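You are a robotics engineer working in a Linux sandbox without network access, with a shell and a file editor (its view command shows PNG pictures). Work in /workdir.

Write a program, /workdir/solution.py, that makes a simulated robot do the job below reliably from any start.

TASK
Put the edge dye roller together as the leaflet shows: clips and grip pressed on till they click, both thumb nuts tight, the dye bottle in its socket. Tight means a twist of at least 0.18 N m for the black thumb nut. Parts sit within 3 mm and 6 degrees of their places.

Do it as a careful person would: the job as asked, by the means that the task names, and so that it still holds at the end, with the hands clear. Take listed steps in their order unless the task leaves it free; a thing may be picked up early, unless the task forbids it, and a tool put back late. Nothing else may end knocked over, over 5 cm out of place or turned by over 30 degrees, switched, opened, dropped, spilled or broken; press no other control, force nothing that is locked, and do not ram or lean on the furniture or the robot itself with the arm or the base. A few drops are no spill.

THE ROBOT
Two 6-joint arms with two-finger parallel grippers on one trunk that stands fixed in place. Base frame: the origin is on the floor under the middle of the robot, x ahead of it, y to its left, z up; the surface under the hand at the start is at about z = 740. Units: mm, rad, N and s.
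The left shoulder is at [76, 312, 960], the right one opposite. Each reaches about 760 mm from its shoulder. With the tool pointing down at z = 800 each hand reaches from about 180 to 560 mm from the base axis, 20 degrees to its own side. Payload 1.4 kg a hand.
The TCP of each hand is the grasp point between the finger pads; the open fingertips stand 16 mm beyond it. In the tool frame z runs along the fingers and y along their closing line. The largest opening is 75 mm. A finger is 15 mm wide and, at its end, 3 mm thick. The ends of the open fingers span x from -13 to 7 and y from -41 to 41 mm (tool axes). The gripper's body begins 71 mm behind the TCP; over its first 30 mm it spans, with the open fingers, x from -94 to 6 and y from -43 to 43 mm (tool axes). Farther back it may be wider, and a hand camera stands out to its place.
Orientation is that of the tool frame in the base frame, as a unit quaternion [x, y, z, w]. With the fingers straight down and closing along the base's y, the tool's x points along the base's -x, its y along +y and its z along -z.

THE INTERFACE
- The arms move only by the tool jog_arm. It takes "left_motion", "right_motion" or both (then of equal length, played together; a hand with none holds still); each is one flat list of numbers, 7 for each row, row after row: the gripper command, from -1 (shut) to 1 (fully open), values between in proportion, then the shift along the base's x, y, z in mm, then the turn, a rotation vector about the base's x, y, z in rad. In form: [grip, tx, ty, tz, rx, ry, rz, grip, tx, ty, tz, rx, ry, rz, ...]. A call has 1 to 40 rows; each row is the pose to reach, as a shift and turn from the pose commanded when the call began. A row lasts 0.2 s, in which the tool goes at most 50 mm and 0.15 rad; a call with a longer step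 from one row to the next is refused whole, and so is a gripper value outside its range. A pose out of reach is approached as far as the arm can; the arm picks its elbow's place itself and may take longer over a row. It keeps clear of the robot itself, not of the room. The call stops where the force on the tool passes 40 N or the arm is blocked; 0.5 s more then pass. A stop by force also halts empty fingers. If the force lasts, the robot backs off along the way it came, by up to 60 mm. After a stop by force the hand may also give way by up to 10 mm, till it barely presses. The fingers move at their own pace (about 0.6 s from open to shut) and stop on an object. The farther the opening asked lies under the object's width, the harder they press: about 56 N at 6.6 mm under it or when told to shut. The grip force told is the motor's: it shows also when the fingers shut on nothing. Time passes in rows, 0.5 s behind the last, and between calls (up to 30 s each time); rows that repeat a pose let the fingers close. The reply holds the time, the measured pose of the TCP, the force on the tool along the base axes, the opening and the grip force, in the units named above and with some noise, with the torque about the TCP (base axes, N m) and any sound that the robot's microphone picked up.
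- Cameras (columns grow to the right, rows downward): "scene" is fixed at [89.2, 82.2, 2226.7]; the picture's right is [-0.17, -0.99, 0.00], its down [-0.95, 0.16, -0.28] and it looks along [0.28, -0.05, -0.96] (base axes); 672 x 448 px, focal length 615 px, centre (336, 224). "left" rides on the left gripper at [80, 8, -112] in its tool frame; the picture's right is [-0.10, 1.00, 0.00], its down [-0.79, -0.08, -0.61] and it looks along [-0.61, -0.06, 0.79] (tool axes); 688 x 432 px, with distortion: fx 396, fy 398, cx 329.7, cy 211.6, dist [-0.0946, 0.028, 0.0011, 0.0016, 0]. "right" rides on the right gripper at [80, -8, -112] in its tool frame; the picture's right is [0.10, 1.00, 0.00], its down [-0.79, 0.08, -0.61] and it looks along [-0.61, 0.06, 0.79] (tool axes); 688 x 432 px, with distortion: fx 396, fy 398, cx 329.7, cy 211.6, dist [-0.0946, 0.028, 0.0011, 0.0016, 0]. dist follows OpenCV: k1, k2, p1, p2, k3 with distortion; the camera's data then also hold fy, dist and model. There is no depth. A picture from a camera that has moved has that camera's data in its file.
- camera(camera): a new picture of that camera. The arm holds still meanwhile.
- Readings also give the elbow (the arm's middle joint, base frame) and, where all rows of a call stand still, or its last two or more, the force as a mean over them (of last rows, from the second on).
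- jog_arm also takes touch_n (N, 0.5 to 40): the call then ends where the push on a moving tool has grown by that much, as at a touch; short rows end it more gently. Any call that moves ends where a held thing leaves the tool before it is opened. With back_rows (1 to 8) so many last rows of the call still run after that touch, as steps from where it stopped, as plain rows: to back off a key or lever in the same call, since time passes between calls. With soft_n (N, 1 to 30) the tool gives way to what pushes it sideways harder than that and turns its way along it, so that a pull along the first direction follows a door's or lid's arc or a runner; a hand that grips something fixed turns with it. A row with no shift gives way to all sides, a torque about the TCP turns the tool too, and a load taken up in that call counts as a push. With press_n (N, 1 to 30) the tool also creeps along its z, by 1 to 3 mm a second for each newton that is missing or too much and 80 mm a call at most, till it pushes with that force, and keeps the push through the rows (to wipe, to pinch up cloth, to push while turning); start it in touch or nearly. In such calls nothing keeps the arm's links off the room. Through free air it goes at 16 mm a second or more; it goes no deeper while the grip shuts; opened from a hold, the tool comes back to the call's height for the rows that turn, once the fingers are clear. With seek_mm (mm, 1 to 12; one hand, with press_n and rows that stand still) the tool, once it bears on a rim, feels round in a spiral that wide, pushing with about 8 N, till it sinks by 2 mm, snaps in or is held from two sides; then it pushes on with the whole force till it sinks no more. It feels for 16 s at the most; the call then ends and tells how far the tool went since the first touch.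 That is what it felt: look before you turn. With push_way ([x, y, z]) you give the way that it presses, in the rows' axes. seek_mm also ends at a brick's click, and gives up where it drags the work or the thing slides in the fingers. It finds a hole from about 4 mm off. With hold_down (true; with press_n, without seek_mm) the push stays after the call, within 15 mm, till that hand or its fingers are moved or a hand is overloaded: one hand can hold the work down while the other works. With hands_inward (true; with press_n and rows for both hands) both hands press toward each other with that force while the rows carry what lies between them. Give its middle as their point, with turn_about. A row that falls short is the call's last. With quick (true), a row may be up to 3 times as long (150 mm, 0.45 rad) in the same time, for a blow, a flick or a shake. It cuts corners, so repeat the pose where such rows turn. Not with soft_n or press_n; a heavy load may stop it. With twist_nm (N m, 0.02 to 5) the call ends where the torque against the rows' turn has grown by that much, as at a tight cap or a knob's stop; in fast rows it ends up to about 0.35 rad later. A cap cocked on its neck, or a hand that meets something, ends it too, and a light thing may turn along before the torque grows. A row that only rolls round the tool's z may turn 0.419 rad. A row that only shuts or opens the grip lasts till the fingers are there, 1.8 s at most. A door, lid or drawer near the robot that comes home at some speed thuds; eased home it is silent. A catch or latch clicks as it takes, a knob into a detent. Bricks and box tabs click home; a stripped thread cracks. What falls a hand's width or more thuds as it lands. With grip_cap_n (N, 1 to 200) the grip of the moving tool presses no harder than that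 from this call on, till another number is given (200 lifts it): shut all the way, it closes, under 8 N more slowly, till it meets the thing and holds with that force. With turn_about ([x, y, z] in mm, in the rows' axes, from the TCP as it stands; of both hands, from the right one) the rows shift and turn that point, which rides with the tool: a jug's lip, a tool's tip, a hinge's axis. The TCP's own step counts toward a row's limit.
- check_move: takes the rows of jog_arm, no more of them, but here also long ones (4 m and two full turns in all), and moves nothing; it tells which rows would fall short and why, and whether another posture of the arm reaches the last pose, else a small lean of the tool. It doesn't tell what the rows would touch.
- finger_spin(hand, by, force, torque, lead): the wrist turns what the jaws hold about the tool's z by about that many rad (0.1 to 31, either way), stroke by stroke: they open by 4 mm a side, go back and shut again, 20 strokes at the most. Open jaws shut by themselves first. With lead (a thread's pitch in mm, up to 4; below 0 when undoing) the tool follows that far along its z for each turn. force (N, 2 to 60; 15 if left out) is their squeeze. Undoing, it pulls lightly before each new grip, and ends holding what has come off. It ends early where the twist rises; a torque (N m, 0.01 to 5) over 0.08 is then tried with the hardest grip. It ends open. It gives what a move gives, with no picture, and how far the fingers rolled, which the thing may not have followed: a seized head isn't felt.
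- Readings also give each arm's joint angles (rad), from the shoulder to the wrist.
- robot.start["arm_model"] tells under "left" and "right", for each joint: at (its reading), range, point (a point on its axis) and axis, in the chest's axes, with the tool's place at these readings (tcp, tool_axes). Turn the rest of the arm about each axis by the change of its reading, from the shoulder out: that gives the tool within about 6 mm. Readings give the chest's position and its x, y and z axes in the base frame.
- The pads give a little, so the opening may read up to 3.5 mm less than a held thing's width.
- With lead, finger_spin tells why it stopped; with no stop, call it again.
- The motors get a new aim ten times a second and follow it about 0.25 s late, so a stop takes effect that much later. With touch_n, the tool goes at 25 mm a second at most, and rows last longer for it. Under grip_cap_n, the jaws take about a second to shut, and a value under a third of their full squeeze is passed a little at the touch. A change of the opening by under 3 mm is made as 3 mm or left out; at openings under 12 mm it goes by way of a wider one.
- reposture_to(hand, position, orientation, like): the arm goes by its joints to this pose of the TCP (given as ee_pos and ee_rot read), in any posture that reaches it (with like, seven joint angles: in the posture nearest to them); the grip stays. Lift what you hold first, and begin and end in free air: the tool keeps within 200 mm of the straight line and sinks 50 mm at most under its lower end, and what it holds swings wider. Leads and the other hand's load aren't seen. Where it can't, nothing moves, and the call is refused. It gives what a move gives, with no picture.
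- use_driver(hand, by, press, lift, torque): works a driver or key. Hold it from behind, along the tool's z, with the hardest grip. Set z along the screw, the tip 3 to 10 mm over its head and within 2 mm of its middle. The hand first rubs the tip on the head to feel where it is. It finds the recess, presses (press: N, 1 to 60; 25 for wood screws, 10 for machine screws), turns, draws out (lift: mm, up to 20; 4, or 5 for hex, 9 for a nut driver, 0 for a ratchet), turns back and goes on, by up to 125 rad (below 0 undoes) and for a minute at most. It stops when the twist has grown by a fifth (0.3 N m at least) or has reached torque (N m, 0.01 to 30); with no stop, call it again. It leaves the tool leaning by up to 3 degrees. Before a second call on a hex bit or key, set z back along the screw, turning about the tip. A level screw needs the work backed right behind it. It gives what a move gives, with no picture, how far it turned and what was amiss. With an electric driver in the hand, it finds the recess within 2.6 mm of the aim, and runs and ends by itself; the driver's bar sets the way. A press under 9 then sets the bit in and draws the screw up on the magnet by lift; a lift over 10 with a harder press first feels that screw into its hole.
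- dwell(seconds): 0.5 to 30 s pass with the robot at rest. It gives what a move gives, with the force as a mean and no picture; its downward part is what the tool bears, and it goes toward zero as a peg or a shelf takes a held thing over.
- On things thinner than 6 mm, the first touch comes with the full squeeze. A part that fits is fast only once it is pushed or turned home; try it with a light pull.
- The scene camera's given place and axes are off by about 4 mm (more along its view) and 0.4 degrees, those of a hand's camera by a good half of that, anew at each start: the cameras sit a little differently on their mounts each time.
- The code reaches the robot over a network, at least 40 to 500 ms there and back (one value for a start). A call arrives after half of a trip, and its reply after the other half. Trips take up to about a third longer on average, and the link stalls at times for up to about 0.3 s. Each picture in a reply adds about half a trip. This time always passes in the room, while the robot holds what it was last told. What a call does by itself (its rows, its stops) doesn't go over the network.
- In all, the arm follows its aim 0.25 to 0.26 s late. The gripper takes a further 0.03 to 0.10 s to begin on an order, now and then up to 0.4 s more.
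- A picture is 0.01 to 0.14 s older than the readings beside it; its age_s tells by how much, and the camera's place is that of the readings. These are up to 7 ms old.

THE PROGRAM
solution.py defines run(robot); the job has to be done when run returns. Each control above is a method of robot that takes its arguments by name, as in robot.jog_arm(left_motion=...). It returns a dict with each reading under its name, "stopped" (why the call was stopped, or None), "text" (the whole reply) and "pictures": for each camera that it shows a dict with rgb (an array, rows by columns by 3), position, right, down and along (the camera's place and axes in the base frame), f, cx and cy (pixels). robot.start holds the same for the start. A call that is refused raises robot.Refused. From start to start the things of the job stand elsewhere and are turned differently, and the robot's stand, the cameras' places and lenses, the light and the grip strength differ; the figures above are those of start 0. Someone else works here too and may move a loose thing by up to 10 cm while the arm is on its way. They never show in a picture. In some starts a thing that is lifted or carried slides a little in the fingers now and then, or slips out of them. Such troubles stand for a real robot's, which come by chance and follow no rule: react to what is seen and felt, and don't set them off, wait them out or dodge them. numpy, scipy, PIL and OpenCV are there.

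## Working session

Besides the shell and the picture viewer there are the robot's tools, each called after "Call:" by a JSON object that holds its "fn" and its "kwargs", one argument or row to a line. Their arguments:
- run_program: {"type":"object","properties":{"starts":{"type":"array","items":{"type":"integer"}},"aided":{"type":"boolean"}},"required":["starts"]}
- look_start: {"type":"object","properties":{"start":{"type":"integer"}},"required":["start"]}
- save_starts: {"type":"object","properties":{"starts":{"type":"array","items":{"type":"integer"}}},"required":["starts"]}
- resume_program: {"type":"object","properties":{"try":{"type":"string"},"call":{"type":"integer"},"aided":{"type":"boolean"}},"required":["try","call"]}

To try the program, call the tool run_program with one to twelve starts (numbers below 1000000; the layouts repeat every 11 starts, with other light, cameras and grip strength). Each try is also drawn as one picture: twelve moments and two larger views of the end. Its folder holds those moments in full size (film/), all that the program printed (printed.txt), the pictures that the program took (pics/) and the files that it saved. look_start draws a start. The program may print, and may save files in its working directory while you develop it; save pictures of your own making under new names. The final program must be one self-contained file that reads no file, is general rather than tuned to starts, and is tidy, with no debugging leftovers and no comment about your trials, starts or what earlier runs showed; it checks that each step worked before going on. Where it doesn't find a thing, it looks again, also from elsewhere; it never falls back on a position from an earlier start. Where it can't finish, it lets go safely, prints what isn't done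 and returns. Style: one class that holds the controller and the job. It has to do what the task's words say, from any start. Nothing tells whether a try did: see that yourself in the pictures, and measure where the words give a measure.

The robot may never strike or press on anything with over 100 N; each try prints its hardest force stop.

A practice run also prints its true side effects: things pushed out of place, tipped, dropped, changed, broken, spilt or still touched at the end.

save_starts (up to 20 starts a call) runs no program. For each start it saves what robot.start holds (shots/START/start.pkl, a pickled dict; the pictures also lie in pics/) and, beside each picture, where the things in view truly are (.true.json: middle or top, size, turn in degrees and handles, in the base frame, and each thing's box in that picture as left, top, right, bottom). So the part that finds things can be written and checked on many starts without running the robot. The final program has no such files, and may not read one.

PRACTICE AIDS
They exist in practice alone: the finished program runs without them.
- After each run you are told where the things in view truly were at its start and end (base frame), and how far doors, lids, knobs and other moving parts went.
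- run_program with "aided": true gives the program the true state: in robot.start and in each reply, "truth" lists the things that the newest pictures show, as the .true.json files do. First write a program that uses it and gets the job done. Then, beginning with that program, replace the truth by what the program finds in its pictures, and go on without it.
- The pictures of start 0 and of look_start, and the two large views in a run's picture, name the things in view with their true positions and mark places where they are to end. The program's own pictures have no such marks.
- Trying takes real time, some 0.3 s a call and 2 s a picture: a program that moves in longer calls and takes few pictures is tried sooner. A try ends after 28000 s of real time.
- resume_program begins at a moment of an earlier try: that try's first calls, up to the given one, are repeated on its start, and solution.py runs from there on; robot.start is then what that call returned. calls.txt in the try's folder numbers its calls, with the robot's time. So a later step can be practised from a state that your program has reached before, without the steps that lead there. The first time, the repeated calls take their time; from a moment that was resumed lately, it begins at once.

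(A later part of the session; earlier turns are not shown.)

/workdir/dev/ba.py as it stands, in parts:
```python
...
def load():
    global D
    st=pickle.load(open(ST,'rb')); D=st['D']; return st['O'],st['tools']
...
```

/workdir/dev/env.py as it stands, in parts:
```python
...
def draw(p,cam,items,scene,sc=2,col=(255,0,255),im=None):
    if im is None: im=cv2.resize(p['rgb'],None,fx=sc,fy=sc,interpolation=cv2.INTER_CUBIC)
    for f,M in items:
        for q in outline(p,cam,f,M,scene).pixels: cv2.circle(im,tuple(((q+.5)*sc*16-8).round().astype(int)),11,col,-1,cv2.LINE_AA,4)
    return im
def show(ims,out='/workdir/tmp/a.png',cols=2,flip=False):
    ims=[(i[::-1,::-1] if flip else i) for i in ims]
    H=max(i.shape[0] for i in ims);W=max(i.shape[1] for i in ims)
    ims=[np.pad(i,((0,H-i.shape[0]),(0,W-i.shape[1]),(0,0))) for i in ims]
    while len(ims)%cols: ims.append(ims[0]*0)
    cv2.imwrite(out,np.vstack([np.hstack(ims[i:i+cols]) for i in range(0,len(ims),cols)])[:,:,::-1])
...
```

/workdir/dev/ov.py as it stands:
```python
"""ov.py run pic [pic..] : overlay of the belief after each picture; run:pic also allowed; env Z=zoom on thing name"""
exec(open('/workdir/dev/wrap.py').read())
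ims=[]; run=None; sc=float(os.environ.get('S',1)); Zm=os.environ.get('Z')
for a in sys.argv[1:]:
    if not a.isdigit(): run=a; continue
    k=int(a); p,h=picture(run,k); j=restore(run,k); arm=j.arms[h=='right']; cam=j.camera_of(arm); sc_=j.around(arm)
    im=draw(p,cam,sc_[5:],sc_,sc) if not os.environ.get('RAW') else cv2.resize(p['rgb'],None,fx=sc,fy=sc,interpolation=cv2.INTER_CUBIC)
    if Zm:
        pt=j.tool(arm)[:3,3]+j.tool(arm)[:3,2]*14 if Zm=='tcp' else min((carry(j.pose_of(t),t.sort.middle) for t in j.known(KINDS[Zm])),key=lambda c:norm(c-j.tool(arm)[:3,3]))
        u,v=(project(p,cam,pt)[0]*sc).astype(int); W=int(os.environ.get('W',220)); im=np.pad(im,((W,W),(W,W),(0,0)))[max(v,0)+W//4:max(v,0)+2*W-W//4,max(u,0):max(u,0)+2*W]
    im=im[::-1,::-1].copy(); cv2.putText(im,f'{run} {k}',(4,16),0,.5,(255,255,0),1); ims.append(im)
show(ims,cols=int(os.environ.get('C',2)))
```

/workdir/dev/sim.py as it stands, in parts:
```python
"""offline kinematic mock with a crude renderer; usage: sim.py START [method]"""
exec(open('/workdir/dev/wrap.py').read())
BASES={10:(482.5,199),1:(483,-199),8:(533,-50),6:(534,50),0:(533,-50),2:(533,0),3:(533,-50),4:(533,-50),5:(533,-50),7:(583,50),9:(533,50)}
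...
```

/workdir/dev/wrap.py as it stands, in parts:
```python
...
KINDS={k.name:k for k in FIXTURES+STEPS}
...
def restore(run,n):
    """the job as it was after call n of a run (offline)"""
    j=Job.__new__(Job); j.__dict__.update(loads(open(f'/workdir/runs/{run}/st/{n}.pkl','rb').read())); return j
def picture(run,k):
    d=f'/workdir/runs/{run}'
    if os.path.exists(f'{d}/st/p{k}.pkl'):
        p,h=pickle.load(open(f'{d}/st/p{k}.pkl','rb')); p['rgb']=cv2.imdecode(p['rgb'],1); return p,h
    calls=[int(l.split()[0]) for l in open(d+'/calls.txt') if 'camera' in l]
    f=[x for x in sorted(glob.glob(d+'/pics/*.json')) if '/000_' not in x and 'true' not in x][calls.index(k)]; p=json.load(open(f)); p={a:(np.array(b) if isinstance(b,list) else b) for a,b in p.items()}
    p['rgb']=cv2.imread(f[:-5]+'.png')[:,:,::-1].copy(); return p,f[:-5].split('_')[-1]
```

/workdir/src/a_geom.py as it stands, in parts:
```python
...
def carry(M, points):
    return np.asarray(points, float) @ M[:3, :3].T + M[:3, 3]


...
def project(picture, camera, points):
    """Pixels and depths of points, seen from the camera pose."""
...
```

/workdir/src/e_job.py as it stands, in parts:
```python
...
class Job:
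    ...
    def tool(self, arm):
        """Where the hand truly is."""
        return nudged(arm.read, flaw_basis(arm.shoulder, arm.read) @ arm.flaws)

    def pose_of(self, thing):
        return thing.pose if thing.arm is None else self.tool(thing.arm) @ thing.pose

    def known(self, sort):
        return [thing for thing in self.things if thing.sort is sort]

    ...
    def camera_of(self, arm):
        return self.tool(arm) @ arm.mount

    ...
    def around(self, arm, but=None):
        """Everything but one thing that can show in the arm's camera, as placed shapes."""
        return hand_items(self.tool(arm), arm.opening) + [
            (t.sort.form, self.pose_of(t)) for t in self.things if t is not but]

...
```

```bash
cd /workdir; sed -n '/^\[47 /,/^\[96 /p' runs/012_start7/log.txt | grep pic | cut -c1-200; S=2 Z=trough W=330 timeout 100 python3 dev/ov.py 012_start7 57 63 89 95 117 123
```

```text
       pic49 l clip:0.50(0.2 0.1 -1.0)0.3 trough:0.52(-0.7 -0.1 0.7)0.5 base:0.63(-0.2 -0.3 0.6)0.2
       pic53 l clip:0.46(0.0 1.0 0.3)0.2 trough:0.56(-0.2 0.1 0.2)0.3 base:0.64(0.4 0.1 0.2)0.1
       pic57 l clip:0.45(0.1 -0.2 -0.6)0.2 trough:0.54(0.3 0.0 0.4)0.9 base:0.61(-0.4 -0.4 0.3)0.1
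       pic63 l base:0.69(-0.6 -1.0 0.3)0.1 trough:0.63(0.1 -0.1 -0.4)1.0
       pic65 l base:0.71(-0.1 -0.1 0.1)0.0 trough:0.66(-0.4 0.1 -0.1)0.3
       pic69 l base:0.63(0.3 0.7 0.2)0.1 clip:0.49(0.0 0.0 -0.2)0.1 trough:0.63(0.1 0.0 0.1)0.3
       pic71 l base:0.63(-0.0 -0.0 0.1)0.1 clip:0.45(-0.1 0.0 0.0)0.1 trough:0.59(0.2 0.1 0.1)0.3
       pic74 l base:0.62(-0.2 -0.9 0.0)0.1 clip:0.45(0.1 -0.0 0.0)0.1 trough:0.58(0.2 0.0 0.0)0.1
       pic77 l base:0.64(-0.1 0.3 0.2)0.0 clip:0.50(0.1 -0.0 -0.1)0.1 trough:0.53(0.0 0.0 -0.4)0.5
       pic79 l clip:0.49(0.2 -0.1 -0.0)0.1 trough:0.48(-1.3 0.0 0.1)0.7 base:0.65(-0.2 -0.2 0.2)0.0
       pic83 l clip:0.49(-0.1 0.4 -0.0)0.1 trough:0.48(-0.1 0.0 0.0)0.1 base:0.62(0.4 0.3 -0.2)0.1
       pic85 l clip:0.50(-0.1 0.2 0.0)0.0 trough:0.51(-0.1 0.0 0.0)0.0 base:0.65(0.0 -0.0 0.1)0.0
       pic89 l clip:0.46(-0.2 -0.1 -0.3)0.1 trough:0.53(1.6 -0.0 0.1)1.0 base:0.60(0.1 0.0 0.0)0.1
       pic95 l base:0.68(-0.3 -0.8 0.2)0.1 trough:0.59(-0.4 -0.3 -0.4)0.5
       pic97 l base:0.70(-0.0 -0.3 -0.1)0.0 trough:0.63(0.4 0.0 -0.0)0.2
       pic100 l base:0.59(0.4 0.7 -0.3)0.1 clip:0.46(-0.0 0.0 -0.1)0.0 trough:0.56(0.2 0.2 0.1)0.4
       pic102 l base:0.59(0.2 0.5 -0.1)0.2 clip:0.46(-0.2 0.1 0.2)0.1 trough:0.51(-0.2 -0.0 0.1)0.3
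       pic105 l base:0.63(0.2 -0.0 0.0)0.1 clip:0.44(0.0 0.0 -0.0)0.0 trough:0.53(0.3 0.3 -0.2)0.8
       pic107 l clip:0.47(0.4 0.1 0.3)0.1 trough:0.52(0.2 -0.1 -0.0)0.1 base:0.63(-0.1 -0.2 0.2)0.1
       pic111 l clip:0.46(-0.1 0.5 -0.4)0.0 trough:0.57(0.4 -0.0 0.1)0.1 base:0.64(0.1 -0.0 -0.0)0.1
       pic117 l clip:0.47(0.3 -0.4 -0.6)0.1 trough:0.47(-1.0 0.3 0.4)1.3 base:0.60(-0.5 -0.4 0.3)0.2
       pic123 l base:0.65(0.0 -0.2 -0.0)0.1 trough:0.66(0.1 -0.2 -1.0)0.6
       pic125 l parts b:0.66(-0.9 1.0 -1.3)0.2 base:0.68(0.9 0.2 -0.4)0.1 cheek:0.70(-0.2 0.1 -0.1)0.1 cheek:0.82(0.0 -0.9 0.0)0.8
       pic128 l parts b:0.64(-0.2 -0.6 -0.0)0.1 cheek:0.73(0.0 0.1 -0.1)0.1 base:0.69(0.3 0.0 -0.1)0.0 cheek:0.68(0.5 0.3 -0.2)0.2
       pic130 l parts b:0.61(-0.2 -0.9 -0.1)0.1 cheek:0.71(0.0 0.1 -0.1)0.1 base:0.69(-0.1 -0.1 -0.3)0.1 cheek:0.67(-0.0 0.3 0.0)0.2
       pic133 l parts b:0.69(-0.2 0.1 0.2)0.0 cheek:0.73(0.2 -0.0 -0.1)0.0 base:0.70(0.3 0.0 0.1)0.1 cheek:0.68(-1.1 -0.2 0.6)0.6
       pic135 l trough:0.56(1.3 -1.4 -2.4)0.7 clip:0.55(-0.5 1.1 1.8)0.4 cheek:0.75(1.2 0.2 -2.8)1.5 base:0.70(0.4 0.1 0.3)0.2
       pic137 l trough:0.60(0.9 -1.3 -0.7)0.3 clip:0.55(-0.7 0.7 0.9)0.2 cheek:0.77(-0.8 -0.1 0.3)0.3 base:0.65(-0.1 0.1 0.3)0.1
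       pic142 l trough:0.52(1.5 -0.0 -1.1)0.2 clip:0.53(-1.1 0.6 0.5)0.2 cheek:0.70(-1.0 0.1 0.5)0.3 base:0.57(0.1 0.2 0.0)0.1
       pic148 l trough:0.62(-0.8 -0.6 -0.5)0.2 base:0.62(0.2 0.1 0.5)0.1 cheek:0.82(0.3 -1.5 0.1)1.7
       pic150 l parts b:0.65(-0.5 0.0 -0.8)0.1 base:0.73(0.2 -0.1 -0.2)0.0 wiper:0.63(0.3 2.0 0.2)0.6 cheek:0.79(-0.3 -1.1 -0.1)1.2
       pic153 l parts b:0.64(-0.1 -1.8 0.1)0.2 base:0.68(0.0 -0.1 -0.5)0.1 wiper:0.65(0.4 0.1 -0.4)0.3 cheek:0.67(0.3 0.5 -0.1)0.2
       pic155 l parts b:0.65(-0.2 0.0 0.4)0.1 wiper:0.67(0.3 0.1 -0.2)0.1 base:0.67(-0.1 -0.1 -0.2)0.0 cheek:0.70(-0.2 0.3 0.1)0.2
       pic158 l parts b:0.65(0.0 0.3 0.4)0.0 base:0.71(0.6 0.1 -0.1)0.1 wiper:0.66(0.3 -0.1 -0.3)0.4 cheek:0.73(-0.1 0.5 -0.0)0.5
       pic160 l cheek:0.70(1.2 1.3 -1.1)0.6 trough:0.52(1.8 0.1 -1.0)0.4 clip:0.52(-0.8 0.2 0.2)0.2 cheek:0.80(-0.8 -0.0 0.2)0.2 base:0.61(-0.5 -0.5 0.4)0.0
       pic164 l cheek:0.72(0.8 -0.4 -0.4)0.3 trough:0.54(0.7 0.2 -0.2)0.4 clip:0.15(0.0 0.0 0.0)0.0 cheek:0.82(-0.1 -0.1 0.0)0.1 base:0.50(-0.8 -0.3 0.5)0.3
       pic167 l cheek:0.71(0.3 0.6 0.0)0.2 trough:0.57(0.6 0.2 -0.1)0.3 clip:0.15(0.0 0.0 0.0)0.0 cheek:0.82(-0.0 -0.0 0.0)0.1 base:0.55(-0.5 -0.2 0.3)0.2
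       pic172 l cheek:0.68(0.0 0.6 -0.4)0.2 trough:0.54(-0.0 0.3 0.7)0.2 clip:- cheek:0.68(-0.3 -0.1 0.1)0.2 base:0.57(-0.4 -0.2 0.1)0.1
       pic178 l cheek:0.72(0.4 -0.7 -0.4)0.1 trough:0.53(-1.0 0.1 0.6)0.2 base:0.73(0.0 -0.3 0.1)0.2 cheek:0.73(1.1 -0.2 -0.8)0.3
       pic181 r roller :0.49(1.6 0.9 -1.1)0.2 base:0.63(-1.0 -1.3 -1.0)0.5 plate:0.81(-0.1 -0.3 -0.0)0.1 roller:0.58(0.0 0.2 -0.0)0.2
       pic184 r roller :0.46(-0.6 -0.8 0.0)0.2 base:0.61(-0.6 -0.2 0.2)0.1 plate:0.84(0.3 0.0 -0.3)0.1 roller:0.64(0.1 -0.1 -0.2)0.1
       pic186 r roller :0.39(0.0 0.0 0.0)0.0 base:0.64(-0.7 0.2 0.4)0.2 plate:0.81(0.6 0.2 -0.0)0.1 roller:0.63(0.1 0.1 -0.1)0.1
       pic189 r roller :0.38(0.0 0.0 0.0)0.0 base:0.63(0.8 -0.5 1.4)0.3 plate:0.84(0.7 -0.1 0.4)0.1 roller:0.63(0.6 0.0 -0.3)0.3
       pic191 r cheek:0.65(1.0 1.6 2.6)0.4 cheek:0.75(-1.3 -0.5 0.5)0.2 trough:0.34(0.0 0.0 0.0)0.0 roller:0.65(-0.1 -0.0 -0.1)0.0 base:0.60(-0.6 0.0 0.3)0.2
       pic195 r cheek:0.69(1.1 -0.5 1.2)0.2 cheek:0.60(0.2 0.1 -0.2)0.1 trough:0.45(-0.1 0.2 0.2)0.1 roller:0.59(0.1 -0.0 0.0)0.1 base:0.58(-0.3 -0.0 0.0)0.1
       pic199 r cheek:0.61(1.2 -0.8 0.0)0.1 cheek:0.70(-0.1 -0.2 0.1)0.0 trough:0.39(0.0 0.0 0.0)0.0 roller:0.63(-0.1 0.0 0.0)0.1 base:0.57(-0.3 0.1 0.1)0.1
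       pic203 r cheek:0.60(0.4 -0.0 -0.1)0.1 cheek:0.74(-0.1 -0.1 0.0)0.1 trough:0.35(0.0 0.0 0.0)0.0 roller:0.64(-0.0 0.0 0.0)0.1 base:0.59(-0.3 -0.0 0.1)0.1
       pic208 r cheek:0.63(0.3 -0.6 0.3)0.1 cheek:0.64(0.6 0.1 0.1)0.1 trough:0.40(0.0 0.2 -0.1)0.2 roller:0.49(0.7 -0.1 -0.3)0.1 base:0.53(-0.4 -0.1 0.1)0.1
       pic214 r cheek:0.66(-0.7 1.1 -1.2)0.1 trough:0.38(0.0 0.0 0.0)0.0 cheek:0.64(-0.2 -0.2 0.2)0.1 base:0.60(-0.7 -0.2 0.2)0.0 roller:0.58(-1.1 0.2 0.5)0.2
       pic217 l parts b:0.69(-0.4 -1.6 -1.1)0.3 bottle:0.62(0.2 0.2 -0.0)0.1 base:0.69(-0.4 -0.0 -0.2)0.1 wiper:0.69(1.3 -0.2 -0.3)1.0
       pic220 l parts b:0.58(-0.4 -0.1 0.4)0.1 bottle:0.59(0.1 0.1 0.0)0.1 wiper:0.66(0.0 0.0 -0.2)0.3
       pic222 l parts b:0.57(-0.5 1.0 0.4)0.2 bottle:0.61(0.0 0.3 -0.1)0.0 wiper:0.64(0.1 -0.0 -0.3)0.3
       pic224 l parts b:0.56(-0.1 -0.4 0.4)0.1 bottle:0.62(0.2 -0.2 0.1)0.1 wiper:0.66(0.1 -0.0 -0.1)0.2
       pic227 l parts b:0.61(-0.1 -0.2 -0.2)0.1 bottle:0.58(0.2 0.1 -0.1)0.0 wiper:0.75(0.3 -0.1 -0.1)0.5
       pic229 l trough:0.35(0.0 0.0 0.0)0.0 cheek:0.74(0.3 0.6 -0.3)0.0 roller:0.55(0.1 0.4 0.4)0.1 wiper:0.72(0.6 0.0 -0.1)2.4 base:0.66(0.0 -0.2 -0.1)0.1
       pic232 l roller:0.58(0.0 -0.0 0.3)0.1 cheek:0.73(0.1 0.0 -0.1)0.1 cheek:0.65(0.0 0.1 -0.0)0.1 wiper:0.67(-0.0 0.0 -0.0)0.3 base:0.65(-0.0 -0.1 0.1)0.1
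       pic240 l roller:0.60(0.0 0.3 -0.4)0.1 cheek:0.76(0.3 0.1 -0.1)0.1 cheek:0.69(0.2 0.0 -0.1)0.1 wiper:0.58(-0.3 0.0 0.2)1.2 base:0.65(-0.1 -0.1 0.0)0.1
       pic245 l roller:0.57(-1.1 0.3 -0.1)0.1 cheek:0.71(0.1 0.1 -0.1)0.1 trough:0.36(0.0 0.0 0.0)0.0 wiper:0.70(0.3 0.0 -0.2)1.0 base:0.61(0.5 -0.1 -0.0)0.1
```

View /workdir/tmp/a.png

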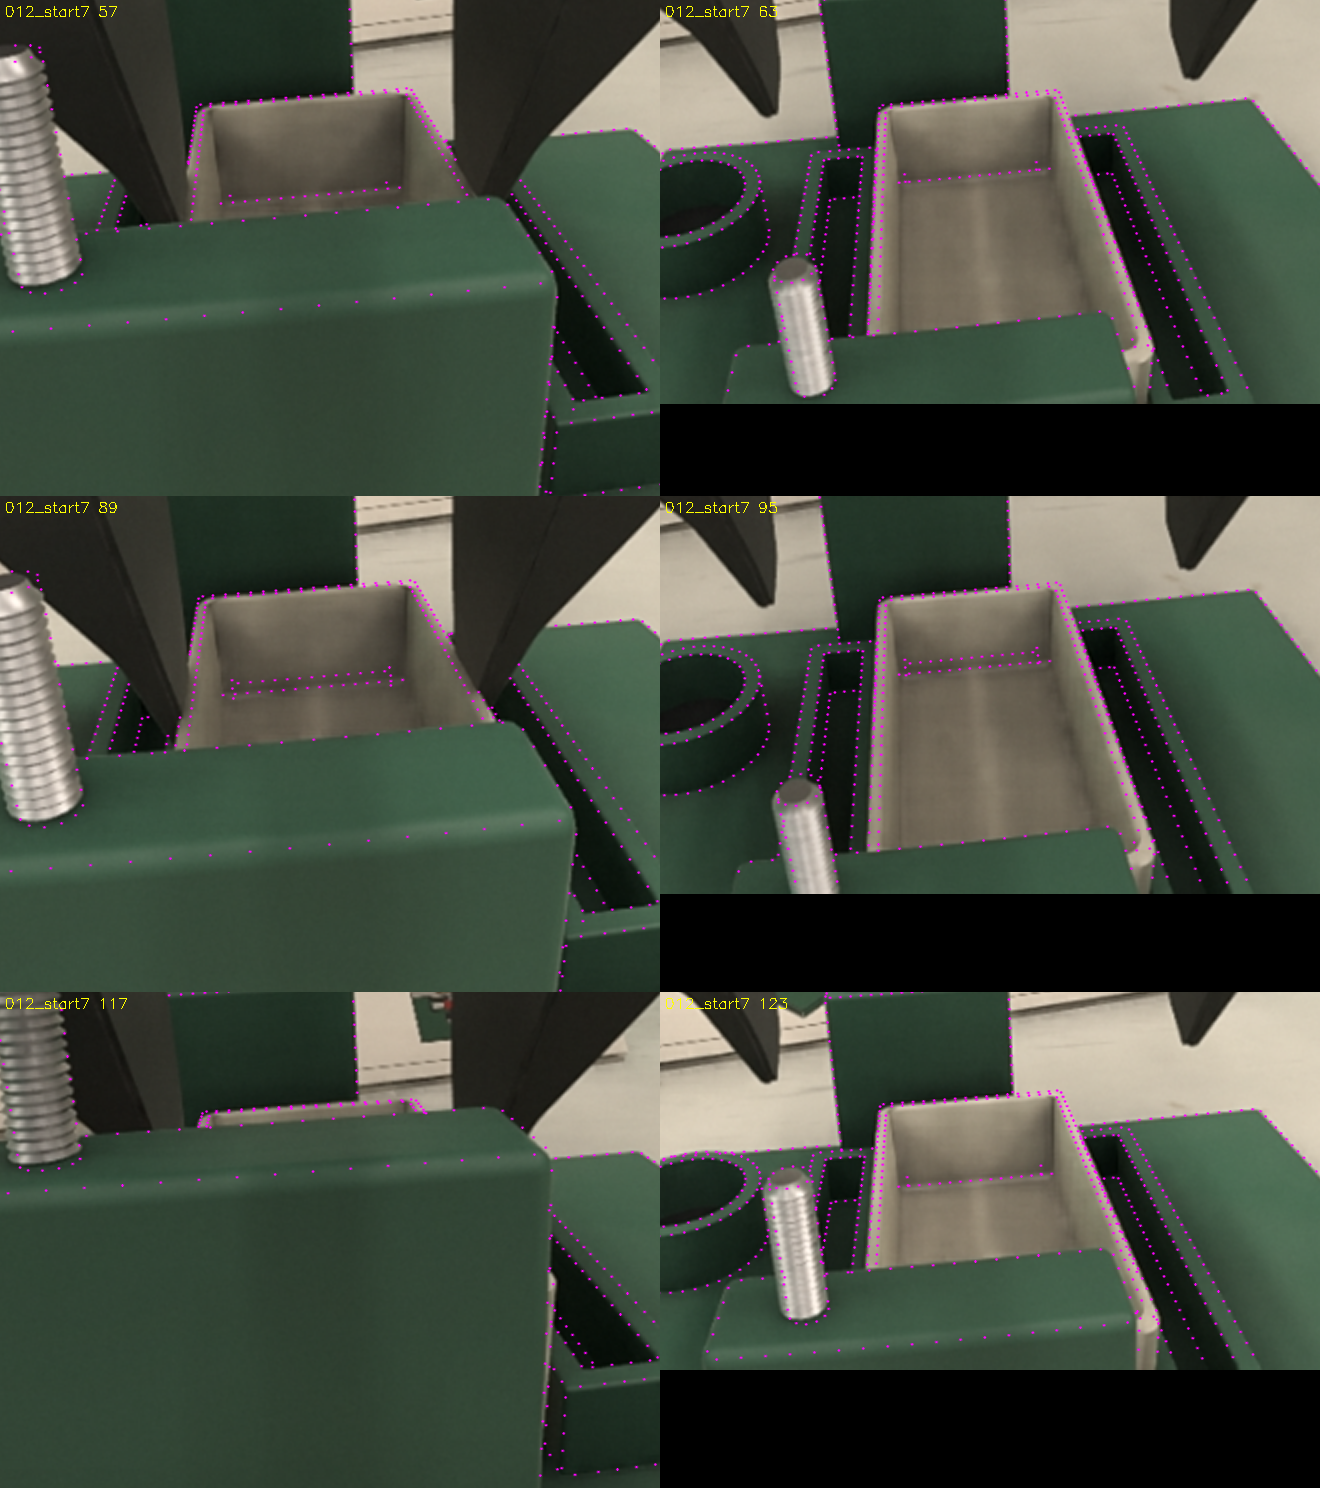

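```bash
cd /workdir; cat > dev/mv.py <<'E'
"""mv.py run a b : calls a..b"""
import pickle,sys,numpy as np
np.set_printoptions(precision=2,suppress=True,linewidth=220)
f=open(f'/workdir/runs/{sys.argv[1]}/mv.pkl','rb'); a,b=map(int,sys.argv[2:4])
for _ in range(100000):
    try: n,name,k,r=pickle.load(f)
    except EOFError: break
    if a<=n<=b:
        h='left' if 'left_motion' in k else 'right'; m=np.reshape(k[h+'_motion'],(-1,7))
        print(n,h[0],len(m),m[-1],'pos',r[h+'_ee_pos'],'w',r[h+'_gripper_width'],'gf',r[h+'_gripper_force'],'F',r[h+'_wrist_force'],'T',r[h+'_ft_torque'],r['stopped'] or '')
E
python3 dev/mv.py 012_start3 149 154; python3 dev/mv.py 012_start3 174 180;  python3 dev/mv.py 012_start3 190 194; S=1 timeout 100 python3 dev/ov.py 012_start3 143 151 154 177 180 194
```

```text
150 r 11 [ -0.41   1.14  -1.14 -17.99   0.01  -0.    -0.  ] pos [532.1, -16.9, 798.8] w 22.1 gf 0.0 F [0.0, -0.5, 0.9] T [-0.01, 0.06, -0.05] 
152 r 1 [-1.  0.  0.  0.  0.  0.  0.] pos [532.3, -17.0, 798.6] w 9.2 gf 53.9 F [1.0, 1.1, 0.6] T [-0.01, 0.04, 0.0] 
153 r 14 [-1.    4.78  2.18 28.46  0.01 -0.02  0.  ] pos [534.1, -15.1, 823.7] w 0.0 gf 41.0 F [-1.4, -2.3, -0.4] T [0.02, -0.01, 0.04] stopped in row 12 (right hand): the held thing left the tool; the commanded pose is now the measured one
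174 l 6 [-0.41 -1.32 -1.72  1.23 -0.    0.    0.  ] pos [526.8, 265.1, 812.2] w 21.9 gf 0.1 F [-3.0, 0.5, -0.2] T [0.01, -0.05, -0.01] 
176 l 9 [ -0.41   0.55  -0.39 -14.89   0.     0.     0.  ] pos [526.8, 265.8, 799.1] w 21.9 gf 0.0 F [-1.0, 0.4, -1.0] T [0.01, 0.07, -0.01] 
178 l 1 [-1.  0.  0.  0.  0.  0.  0.] pos [527.2, 265.3, 799.6] w 9.2 gf 53.7 F [-1.3, 0.6, 0.7] T [0.0, -0.08, 0.04] 
179 l 14 [-1.    4.25  0.31 28.14  0.   -0.02 -0.  ] pos [533.0, 264.1, 826.6] w 0.0 gf 41.8 F [3.2, -0.6, -0.5] T [-0.04, 0.09, 0.01] stopped in row 13 (left hand): the held thing left the tool; the commanded pose is now the measured one
190 l 10 [ -0.41   1.08  -1.14 -16.51  -0.01   0.    -0.  ] pos [529.8, 265.4, 797.5] w 21.6 gf 0.1 F [0.5, -0.3, -0.6] T [-0.01, 0.0, 0.0] 
192 l 1 [-1.  0.  0.  0.  0.  0.  0.] pos [529.9, 265.2, 797.5] w 9.2 gf 54.8 F [0.6, 0.6, 0.2] T [0.03, 0.05, -0.02] 
193 l 14 [-1.    5.08 -0.49 27.4   0.   -0.02 -0.  ] pos [529.5, 265.9, 816.8] w 9.2 gf 53.4 F [-4.7, -0.3, -2.7] T [-0.01, -0.04, 0.01] 
```

View /workdir/tmp/a.png

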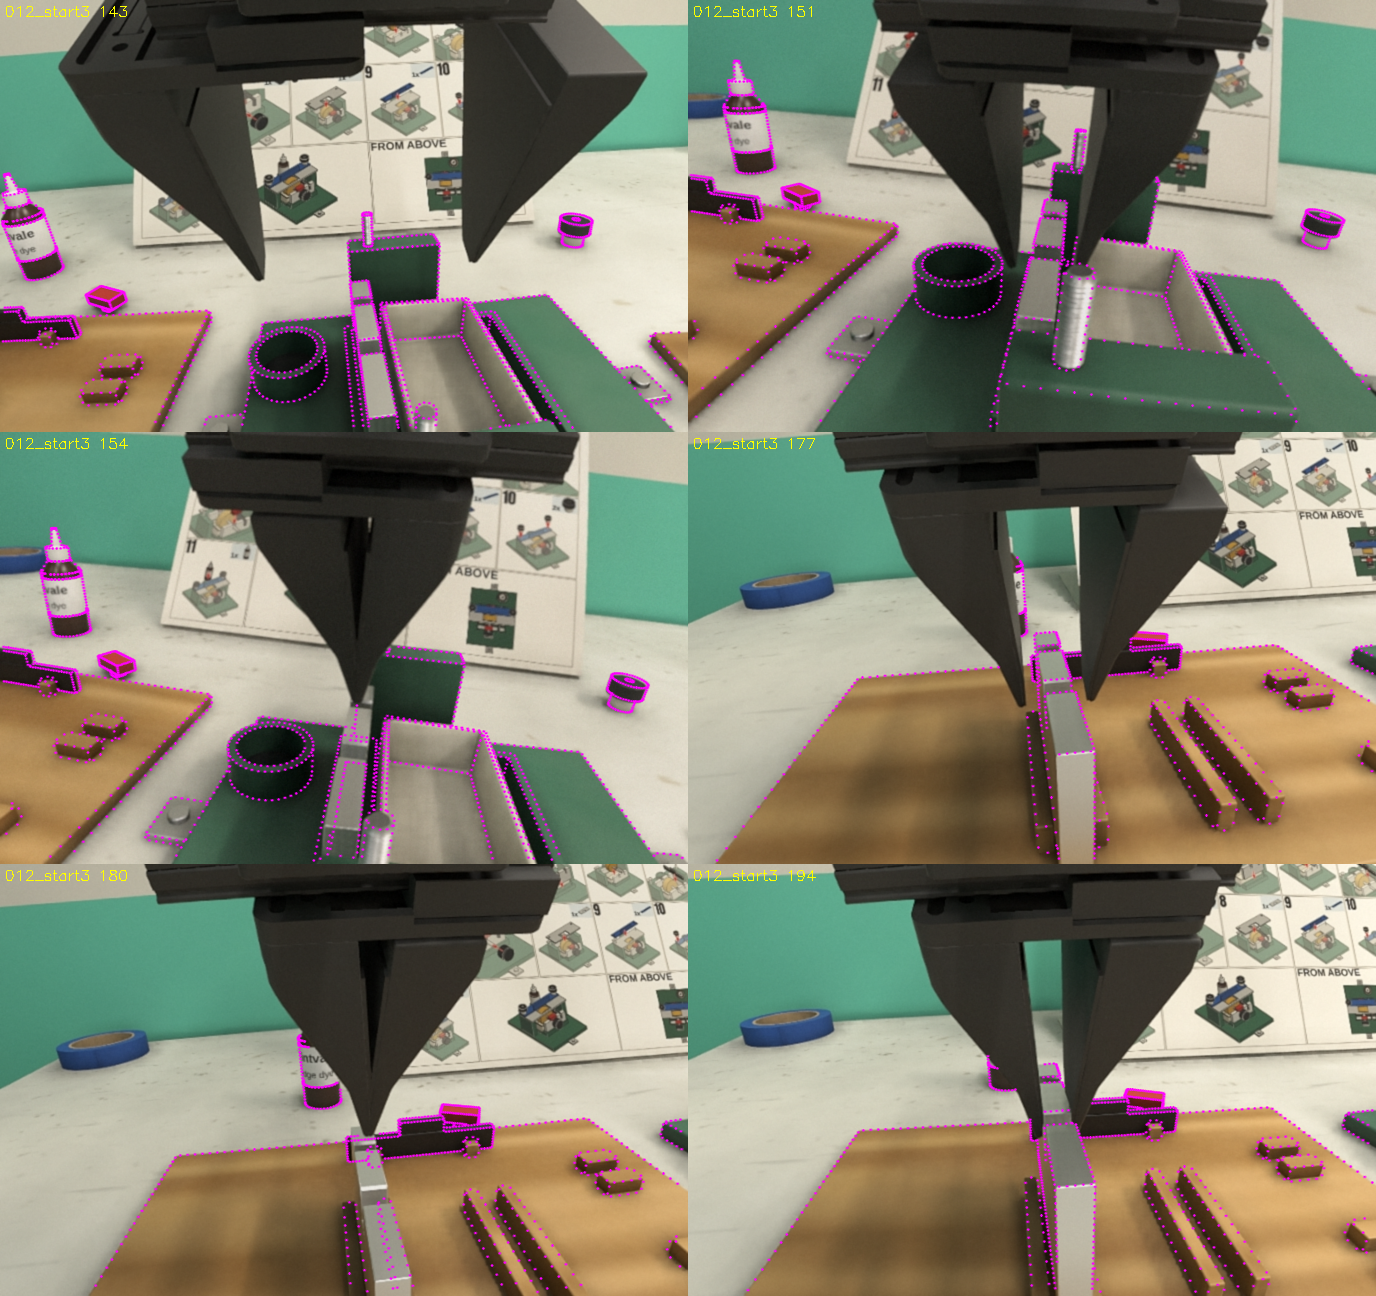

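```bash
cd /workdir; for s in 3 10; do grep -v '^       ' runs/012_start$s/log.txt | sed -n '1,/PICK/p' | cut -c1-130; done
```

```text
[5 12s] recognise base (528 -40 784) 45 0.65 (524.9 -52.0 733.0)(-2.2 2.7 1.5) 
[5 12s] FOUND base (532.3 -54.1 740.0)(-1.9 0.0 0.1)
[8 23s] recognise parts board (551 246 750) 45 0.68 (558.0 238.2 740.3)(-2.9 -0.1 0.1) 
[8 23s] FOUND parts board (557.9 238.0 740.0)(-2.9 -0.0 0.0)
[11 32s] recognise roller rest (447 -325 762) 45 0.58 (450.6 -330.0 740.8)(-9.1 0.1 -0.3) 
[11 32s] FOUND roller rest (450.7 -329.7 740.0)(-9.1 0.0 -0.1)
[14 42s] recognise bottle (727 282 788) 45 0.61 (734.1 280.7 742.5)(0.6 -0.4 0.3) 
[16 45s] FOUND bottle (733.7 279.5 740.3)(0.0 0.0 0.0)
[18 52s] recognise trough (495 473 754) 45 0.52 (500.9 470.0 737.0)(52.7 0.3 -0.4) 
[20 55s] recognise trough (500 471 753) 35 0.52 (501.4 472.2 738.6)(53.0 -0.4 -0.0) 
[22 60s] recognise trough (496 30 754) 45 0.27 (463.9 15.9 751.1)(90.0 -0.2 -0.1) 
[25 73s] recognise trough (496 -115 754) 45 0.24 (484.4 -130.0 751.3)(-0.1 0.0 0.3) 
[27 77s] recognise trough (397 -207 754) 45 0.34 (426.2 -187.2 744.4)(0.3 1.7 10.6) askew
[29 83s] recognise trough (310 -600 740) 130 0.32 (161.4 -561.2 745.3)(89.9 0.5 0.5) 
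[31 86s] recognise trough (510 -600 740) 130 0.18 (603.0 -685.0 742.7)(-0.2 0.1 -0.2) 
[33 91s] recognise trough (710 -600 740) 130 0.43 (662.4 -712.4 746.7)(0.8 -0.2 -1.1) 
[35 98s] recognise trough (660 -707 754) 35 0.18 (619.3 -720.8 737.1)(-0.4 -0.1 0.1) 
[37 106s] recognise trough (310 -400 740) 130 0.27 (170.0 -431.4 738.7)(89.8 0.0 -0.2) 
[39 110s] recognise trough (510 -400 740) 130 0.30 (549.4 -524.4 740.3)(121.2 0.1 0.1) 
[41 114s] recognise trough (710 -400 740) 130 0.20 (574.5 -326.5 739.4)(79.4 0.1 -0.0) 
[43 120s] recognise trough (310 -200 740) 130 0.41 (387.2 -278.8 758.3)(86.3 -6.6 -27.1) askew
[45 125s] recognise trough (374 -273 762) 35 0.20 (371.7 -283.7 748.5)(81.4 0.1 0.0) 
[47 130s] recognise trough (510 -200 740) 130 0.32 (500.6 -232.2 748.1)(80.3 0.6 0.1) 
[49 135s] recognise trough (710 -200 740) 130 0.48 (803.1 -132.7 744.1)(-4.0 -0.8 -0.3) 
[52 148s] recognise trough (310 0 740) 130 0.33 (170.5 85.9 738.4)(90.1 0.1 -0.2) 
[54 152s] recognise trough (510 0 740) 130 0.37 (493.9 36.8 764.5)(0.9 -2.0 -21.1) askew
[56 156s] recognise trough (710 0 740) 130 0.21 (772.2 7.9 739.9)(87.3 -0.0 0.2) 
[58 162s] recognise trough (310 200 740) 130 0.20 (229.0 145.0 740.3)(73.2 -0.0 0.0) 
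[60 166s] recognise trough (510 200 740) 130 0.26 (519.8 57.6 740.3)(0.2 0.1 -0.4) 
[62 171s] recognise trough (710 200 740) 130 0.39 (830.9 145.6 740.0)(153.4 -0.2 -1.0) 
[64 176s] recognise trough (310 400 740) 130 0.38 (481.9 489.6 737.0)(52.4 0.3 0.8) 
[66 179s] recognise trough (510 400 740) 130 0.57 (503.0 472.9 738.0)(52.7 -0.2 0.0) 
[68 183s] FOUND trough (501.5 473.3 739.7)(52.8 -0.3 0.0)
[71 195s] recognise nut (697 -220 752) 45 0.67 (702.5 -227.6 735.5)(-2.0 0.1 0.1) 
[73 198s] FOUND nut (702.9 -227.6 739.5)(0.0 0.0 0.1)
[75 205s] recognise nut (582 -575 752) 45 0.65 (583.9 -582.6 738.5)(0.0 0.0 0.2) 
[77 208s] FOUND nut (584.1 -582.7 739.8)(0.0 0.1 0.2)
[80 220s] recognise clip (423 290 747) 45 0.69 (428.1 285.1 740.2)(85.5 -0.0 -0.1) 
[82 222s] FOUND clip (428.1 284.9 740.1)(85.4 0.0 -0.1)
[84 229s] recognise clip (655 183 748) 45 0.55 (661.6 180.3 739.6)(63.5 -0.2 0.0) 
[86 234s] FOUND clip (662.4 180.3 739.4)(63.4 -0.1 -0.0)
[86 234s] PICK trough (501.7 473.2 739.6)(52.8 -0.3 -0.0) left seat 0 cost 2.5 w 52 z (0.37 0.49 -0.79) x (-0.48 -0.63 -0.61) -> z
[5 11s] recognise base (476 203 784) 45 0.76 (482.7 191.0 740.1)(-1.9 -0.3 -1.3) 
[5 11s] FOUND base (482.7 194.6 740.0)(-1.8 -0.0 -0.0)
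[7 16s] recognise parts board (490 528 750) 45 0.69 (493.0 531.8 740.7)(2.0 -0.1 0.5) 
[7 16s] FOUND parts board (493.6 529.9 740.0)(2.0 -0.0 0.1)
[10 25s] recognise roller rest (533 -112 762) 45 0.67 (545.8 -113.2 740.5)(-22.6 0.1 0.1) 
[10 25s] FOUND roller rest (545.9 -112.9 740.1)(-22.6 0.1 0.1)
[13 35s] recognise bottle (315 294 788) 45 0.60 (317.0 293.9 741.7)(1.0 0.1 -0.1) 
[15 40s] FOUND bottle (318.1 294.0 740.4)(0.0 -0.2 -0.2)
[17 43s] recognise trough (441 274 754) 45 0.37 (473.2 273.3 751.1)(-0.1 -0.1 -0.0) 
[19 48s] recognise trough (661 344 754) 45 0.60 (673.2 352.5 739.0)(-9.2 0.1 0.3) 
[21 52s] recognise trough (673 353 754) 35 0.48 (671.3 350.4 739.3)(170.4 0.2 -0.0) 
[23 58s] recognise trough (443 127 754) 45 0.29 (413.4 162.6 750.8)(90.5 0.0 -0.1) 
[26 67s] recognise trough (310 -600 740) 130 0.42 (226.8 -605.9 737.5)(89.3 -0.0 0.4) 
[28 69s] recognise trough (226 -612 754) 35 0.40 (213.2 -642.5 739.1)(96.8 -0.5 1.1) 
[30 74s] recognise trough (510 -600 740) 130 0.34 (391.4 -626.2 739.4)(75.7 0.1 0.6) 
[32 79s] recognise trough (710 -600 740) 130 0.43 (582.8 -558.7 745.1)(89.7 -0.7 0.3) 
[34 85s] recognise trough (582 -556 754) 35 0.35 (620.0 -556.0 740.8)(0.3 0.4 -0.1) 
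[36 92s] recognise trough (310 -400 740) 130 0.21 (281.2 -458.1 741.5)(-0.2 -0.0 0.1) 
[38 96s] recognise trough (510 -400 740) 130 0.32 (513.4 -246.8 748.5)(157.3 -0.1 0.0) 
[40 101s] recognise trough (710 -400 740) 130 0.22 (669.8 -411.9 740.7)(93.2 0.2 -0.1) 
[42 106s] recognise trough (310 -200 740) 130 0.31 (435.3 -173.8 740.0)(68.9 -1.9 -6.5) askew
[44 110s] recognise trough (510 -200 740) 130 0.28 (434.6 -175.5 748.2)(66.9 0.1 0.0) 
[46 115s] recognise trough (710 -200 740) 130 0.37 (775.8 -151.1 739.7)(-8.6 0.0 -0.9) 
[49 128s] recognise trough (310 0 740) 130 0.19 (193.7 -2.0 739.6)(89.4 0.1 -0.1) 
[51 131s] recognise trough (510 0 740) 130 0.33 (540.6 33.2 748.8)(157.2 0.3 -0.1) 
[53 136s] recognise trough (710 0 740) 130 0.23 (771.4 -0.5 740.0)(144.6 0.1 0.0) 
[55 142s] recognise trough (310 200 740) 130 0.24 (238.1 139.7 740.0)(74.5 0.0 0.0) 
[57 147s] recognise trough (510 200 740) 130 0.35 (485.5 277.4 759.7)(-1.4 9.5 -4.1) askew
[59 151s] recognise trough (710 200 740) 130 0.27 (792.1 94.9 739.3)(111.0 -0.6 0.1) 
[61 156s] recognise trough (310 400 740) 130 0.31 (418.2 549.5 748.0)(93.6 0.1 0.0) 
[63 159s] recognise trough (510 400 740) 130 0.41 (628.4 358.1 739.2)(-9.9 0.4 0.1) 
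[65 166s] recognise trough (638 361 754) 35 0.52 (672.3 351.1 739.7)(169.7 0.6 0.2) 
[67 172s] recognise trough (710 400 740) 130 0.50 (671.5 349.5 738.2)(-8.9 -0.2 0.1) 
[69 179s] FOUND trough (670.7 352.5 739.7)(-9.4 -0.2 0.1)
[71 186s] recognise nut (584 104 752) 45 0.73 (591.4 105.7 740.1)(1.8 -0.0 -0.0) 
[73 190s] FOUND nut (591.6 106.0 740.0)(0.0 -0.1 -0.0)
[76 204s] recognise nut (658 -52 752) 45 0.71 (663.5 -46.8 749.1)(0.2 -0.2 -0.1) 
[78 207s] FOUND nut (662.2 -47.5 749.1)(0.0 -0.1 -0.0)
[81 220s] recognise clip (417 369 747) 45 0.54 (424.0 367.2 741.6)(140.4 28.0 0.0) 
[83 223s] FOUND clip (424.4 367.4 741.4)(140.5 28.0 0.0)
[85 230s] recognise clip (382 599 748) 45 0.51 (381.5 604.2 739.8)(155.9 0.2 -0.1) 
[87 233s] FOUND clip (381.6 604.3 739.9)(155.7 0.1 -0.0)
[87 233s] PICK trough (670.4 352.6 739.6)(-9.4 -0.2 0.2) left seat 0 cost 2.5 w 52 z (0.60 -0.10 -0.79) x (-0.78 0.13 -0.61) -> z 
```

```bash
cd /workdir; RAW=1 S=2 Z=trough W=220 C=3 timeout 100 python3 dev/ov.py 012_start3 68 88 94 012_start10 69 89 97; cp tmp/a.png tmp/b.png; S=2 Z=trough W=220 C=3 timeout 100 python3 dev/ov.py 012_start3 68 88 94 012_start10 69 89 97; python3 -c "
import cv2,numpy as np
cv2.imwrite('/workdir/tmp/a.png',np.vstack([cv2.imread('/workdir/tmp/b.png'),cv2.imread('/workdir/tmp/a.png')]))"
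```

```text
Traceback (most recent call last):
  File "/workdir/dev/ov.py", line 6, in <module>
    k=int(a); p,h=picture(run,k); j=restore(run,k); arm=j.arms[h=='right']; cam=j.camera_of(arm); sc_=j.around(arm)
                  ~~~~~~~^^^^^^^
  File "<string>", line 78, in picture
ValueError: 94 is not in list
Traceback (most recent call last):
  File "/workdir/dev/ov.py", line 6, in <module>
    k=int(a); p,h=picture(run,k); j=restore(run,k); arm=j.arms[h=='right']; cam=j.camera_of(arm); sc_=j.around(arm)
                  ~~~~~~~^^^^^^^
  File "<string>", line 78, in picture
ValueError: 94 is not in list
```

```bash
cd /workdir; cat > dev/ov.py <<'E'
"""ov.py run pic [pic..] : overlay of the belief after each picture (next picture at or after that call); env Z=zoom on thing name, RAW=1 raw, RAW=2 both"""
exec(open('/workdir/dev/wrap.py').read())
ims=[]; run=None; sc=float(os.environ.get('S',1)); Zm=os.environ.get('Z'); RAW=int(os.environ.get('RAW',0))
for a in sys.argv[1:]:
    if not a.isdigit(): run=a; continue
    k=int(a); k=next(i for i in range(k,k+30) if os.path.exists(f'/workdir/runs/{run}/st/p{i}.pkl'))
    p,h=picture(run,k); j=restore(run,k); arm=j.arms[h=='right']; cam=j.camera_of(arm); sc_=j.around(arm)
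    for raw in ((0,),(1,),(1,0))[RAW]:
        im=draw(p,cam,sc_[5:],sc_,sc) if not raw else cv2.resize(p['rgb'],None,fx=sc,fy=sc,interpolation=cv2.INTER_CUBIC)
        if Zm:
            pt=j.tool(arm)[:3,3]+j.tool(arm)[:3,2]*14 if Zm=='tcp' else min((carry(j.pose_of(t),t.sort.middle) for t in j.known(KINDS[Zm])),key=lambda c:norm(c-j.tool(arm)[:3,3]))
            u,v=(project(p,cam,pt)[0]*sc).astype(int); W=int(os.environ.get('W',220)); im=np.pad(im,((W,W),(W,W),(0,0)))[max(v,0)+W//4:max(v,0)+2*W-W//4,max(u,0):max(u,0)+2*W]
        im=im[::-1,::-1].copy(); cv2.putText(im,f'{run} {k}',(4,16),0,.5,(255,255,0),1); ims.append(im)
show(ims,cols=int(os.environ.get('C',2)))
E
RAW=2 S=2 Z=trough W=190 C=4 timeout 100 python3 dev/ov.py 012_start3 68 88 96 012_start10 69 89 97 012_start4 69 85 && echo ok
```

```text
ok
```

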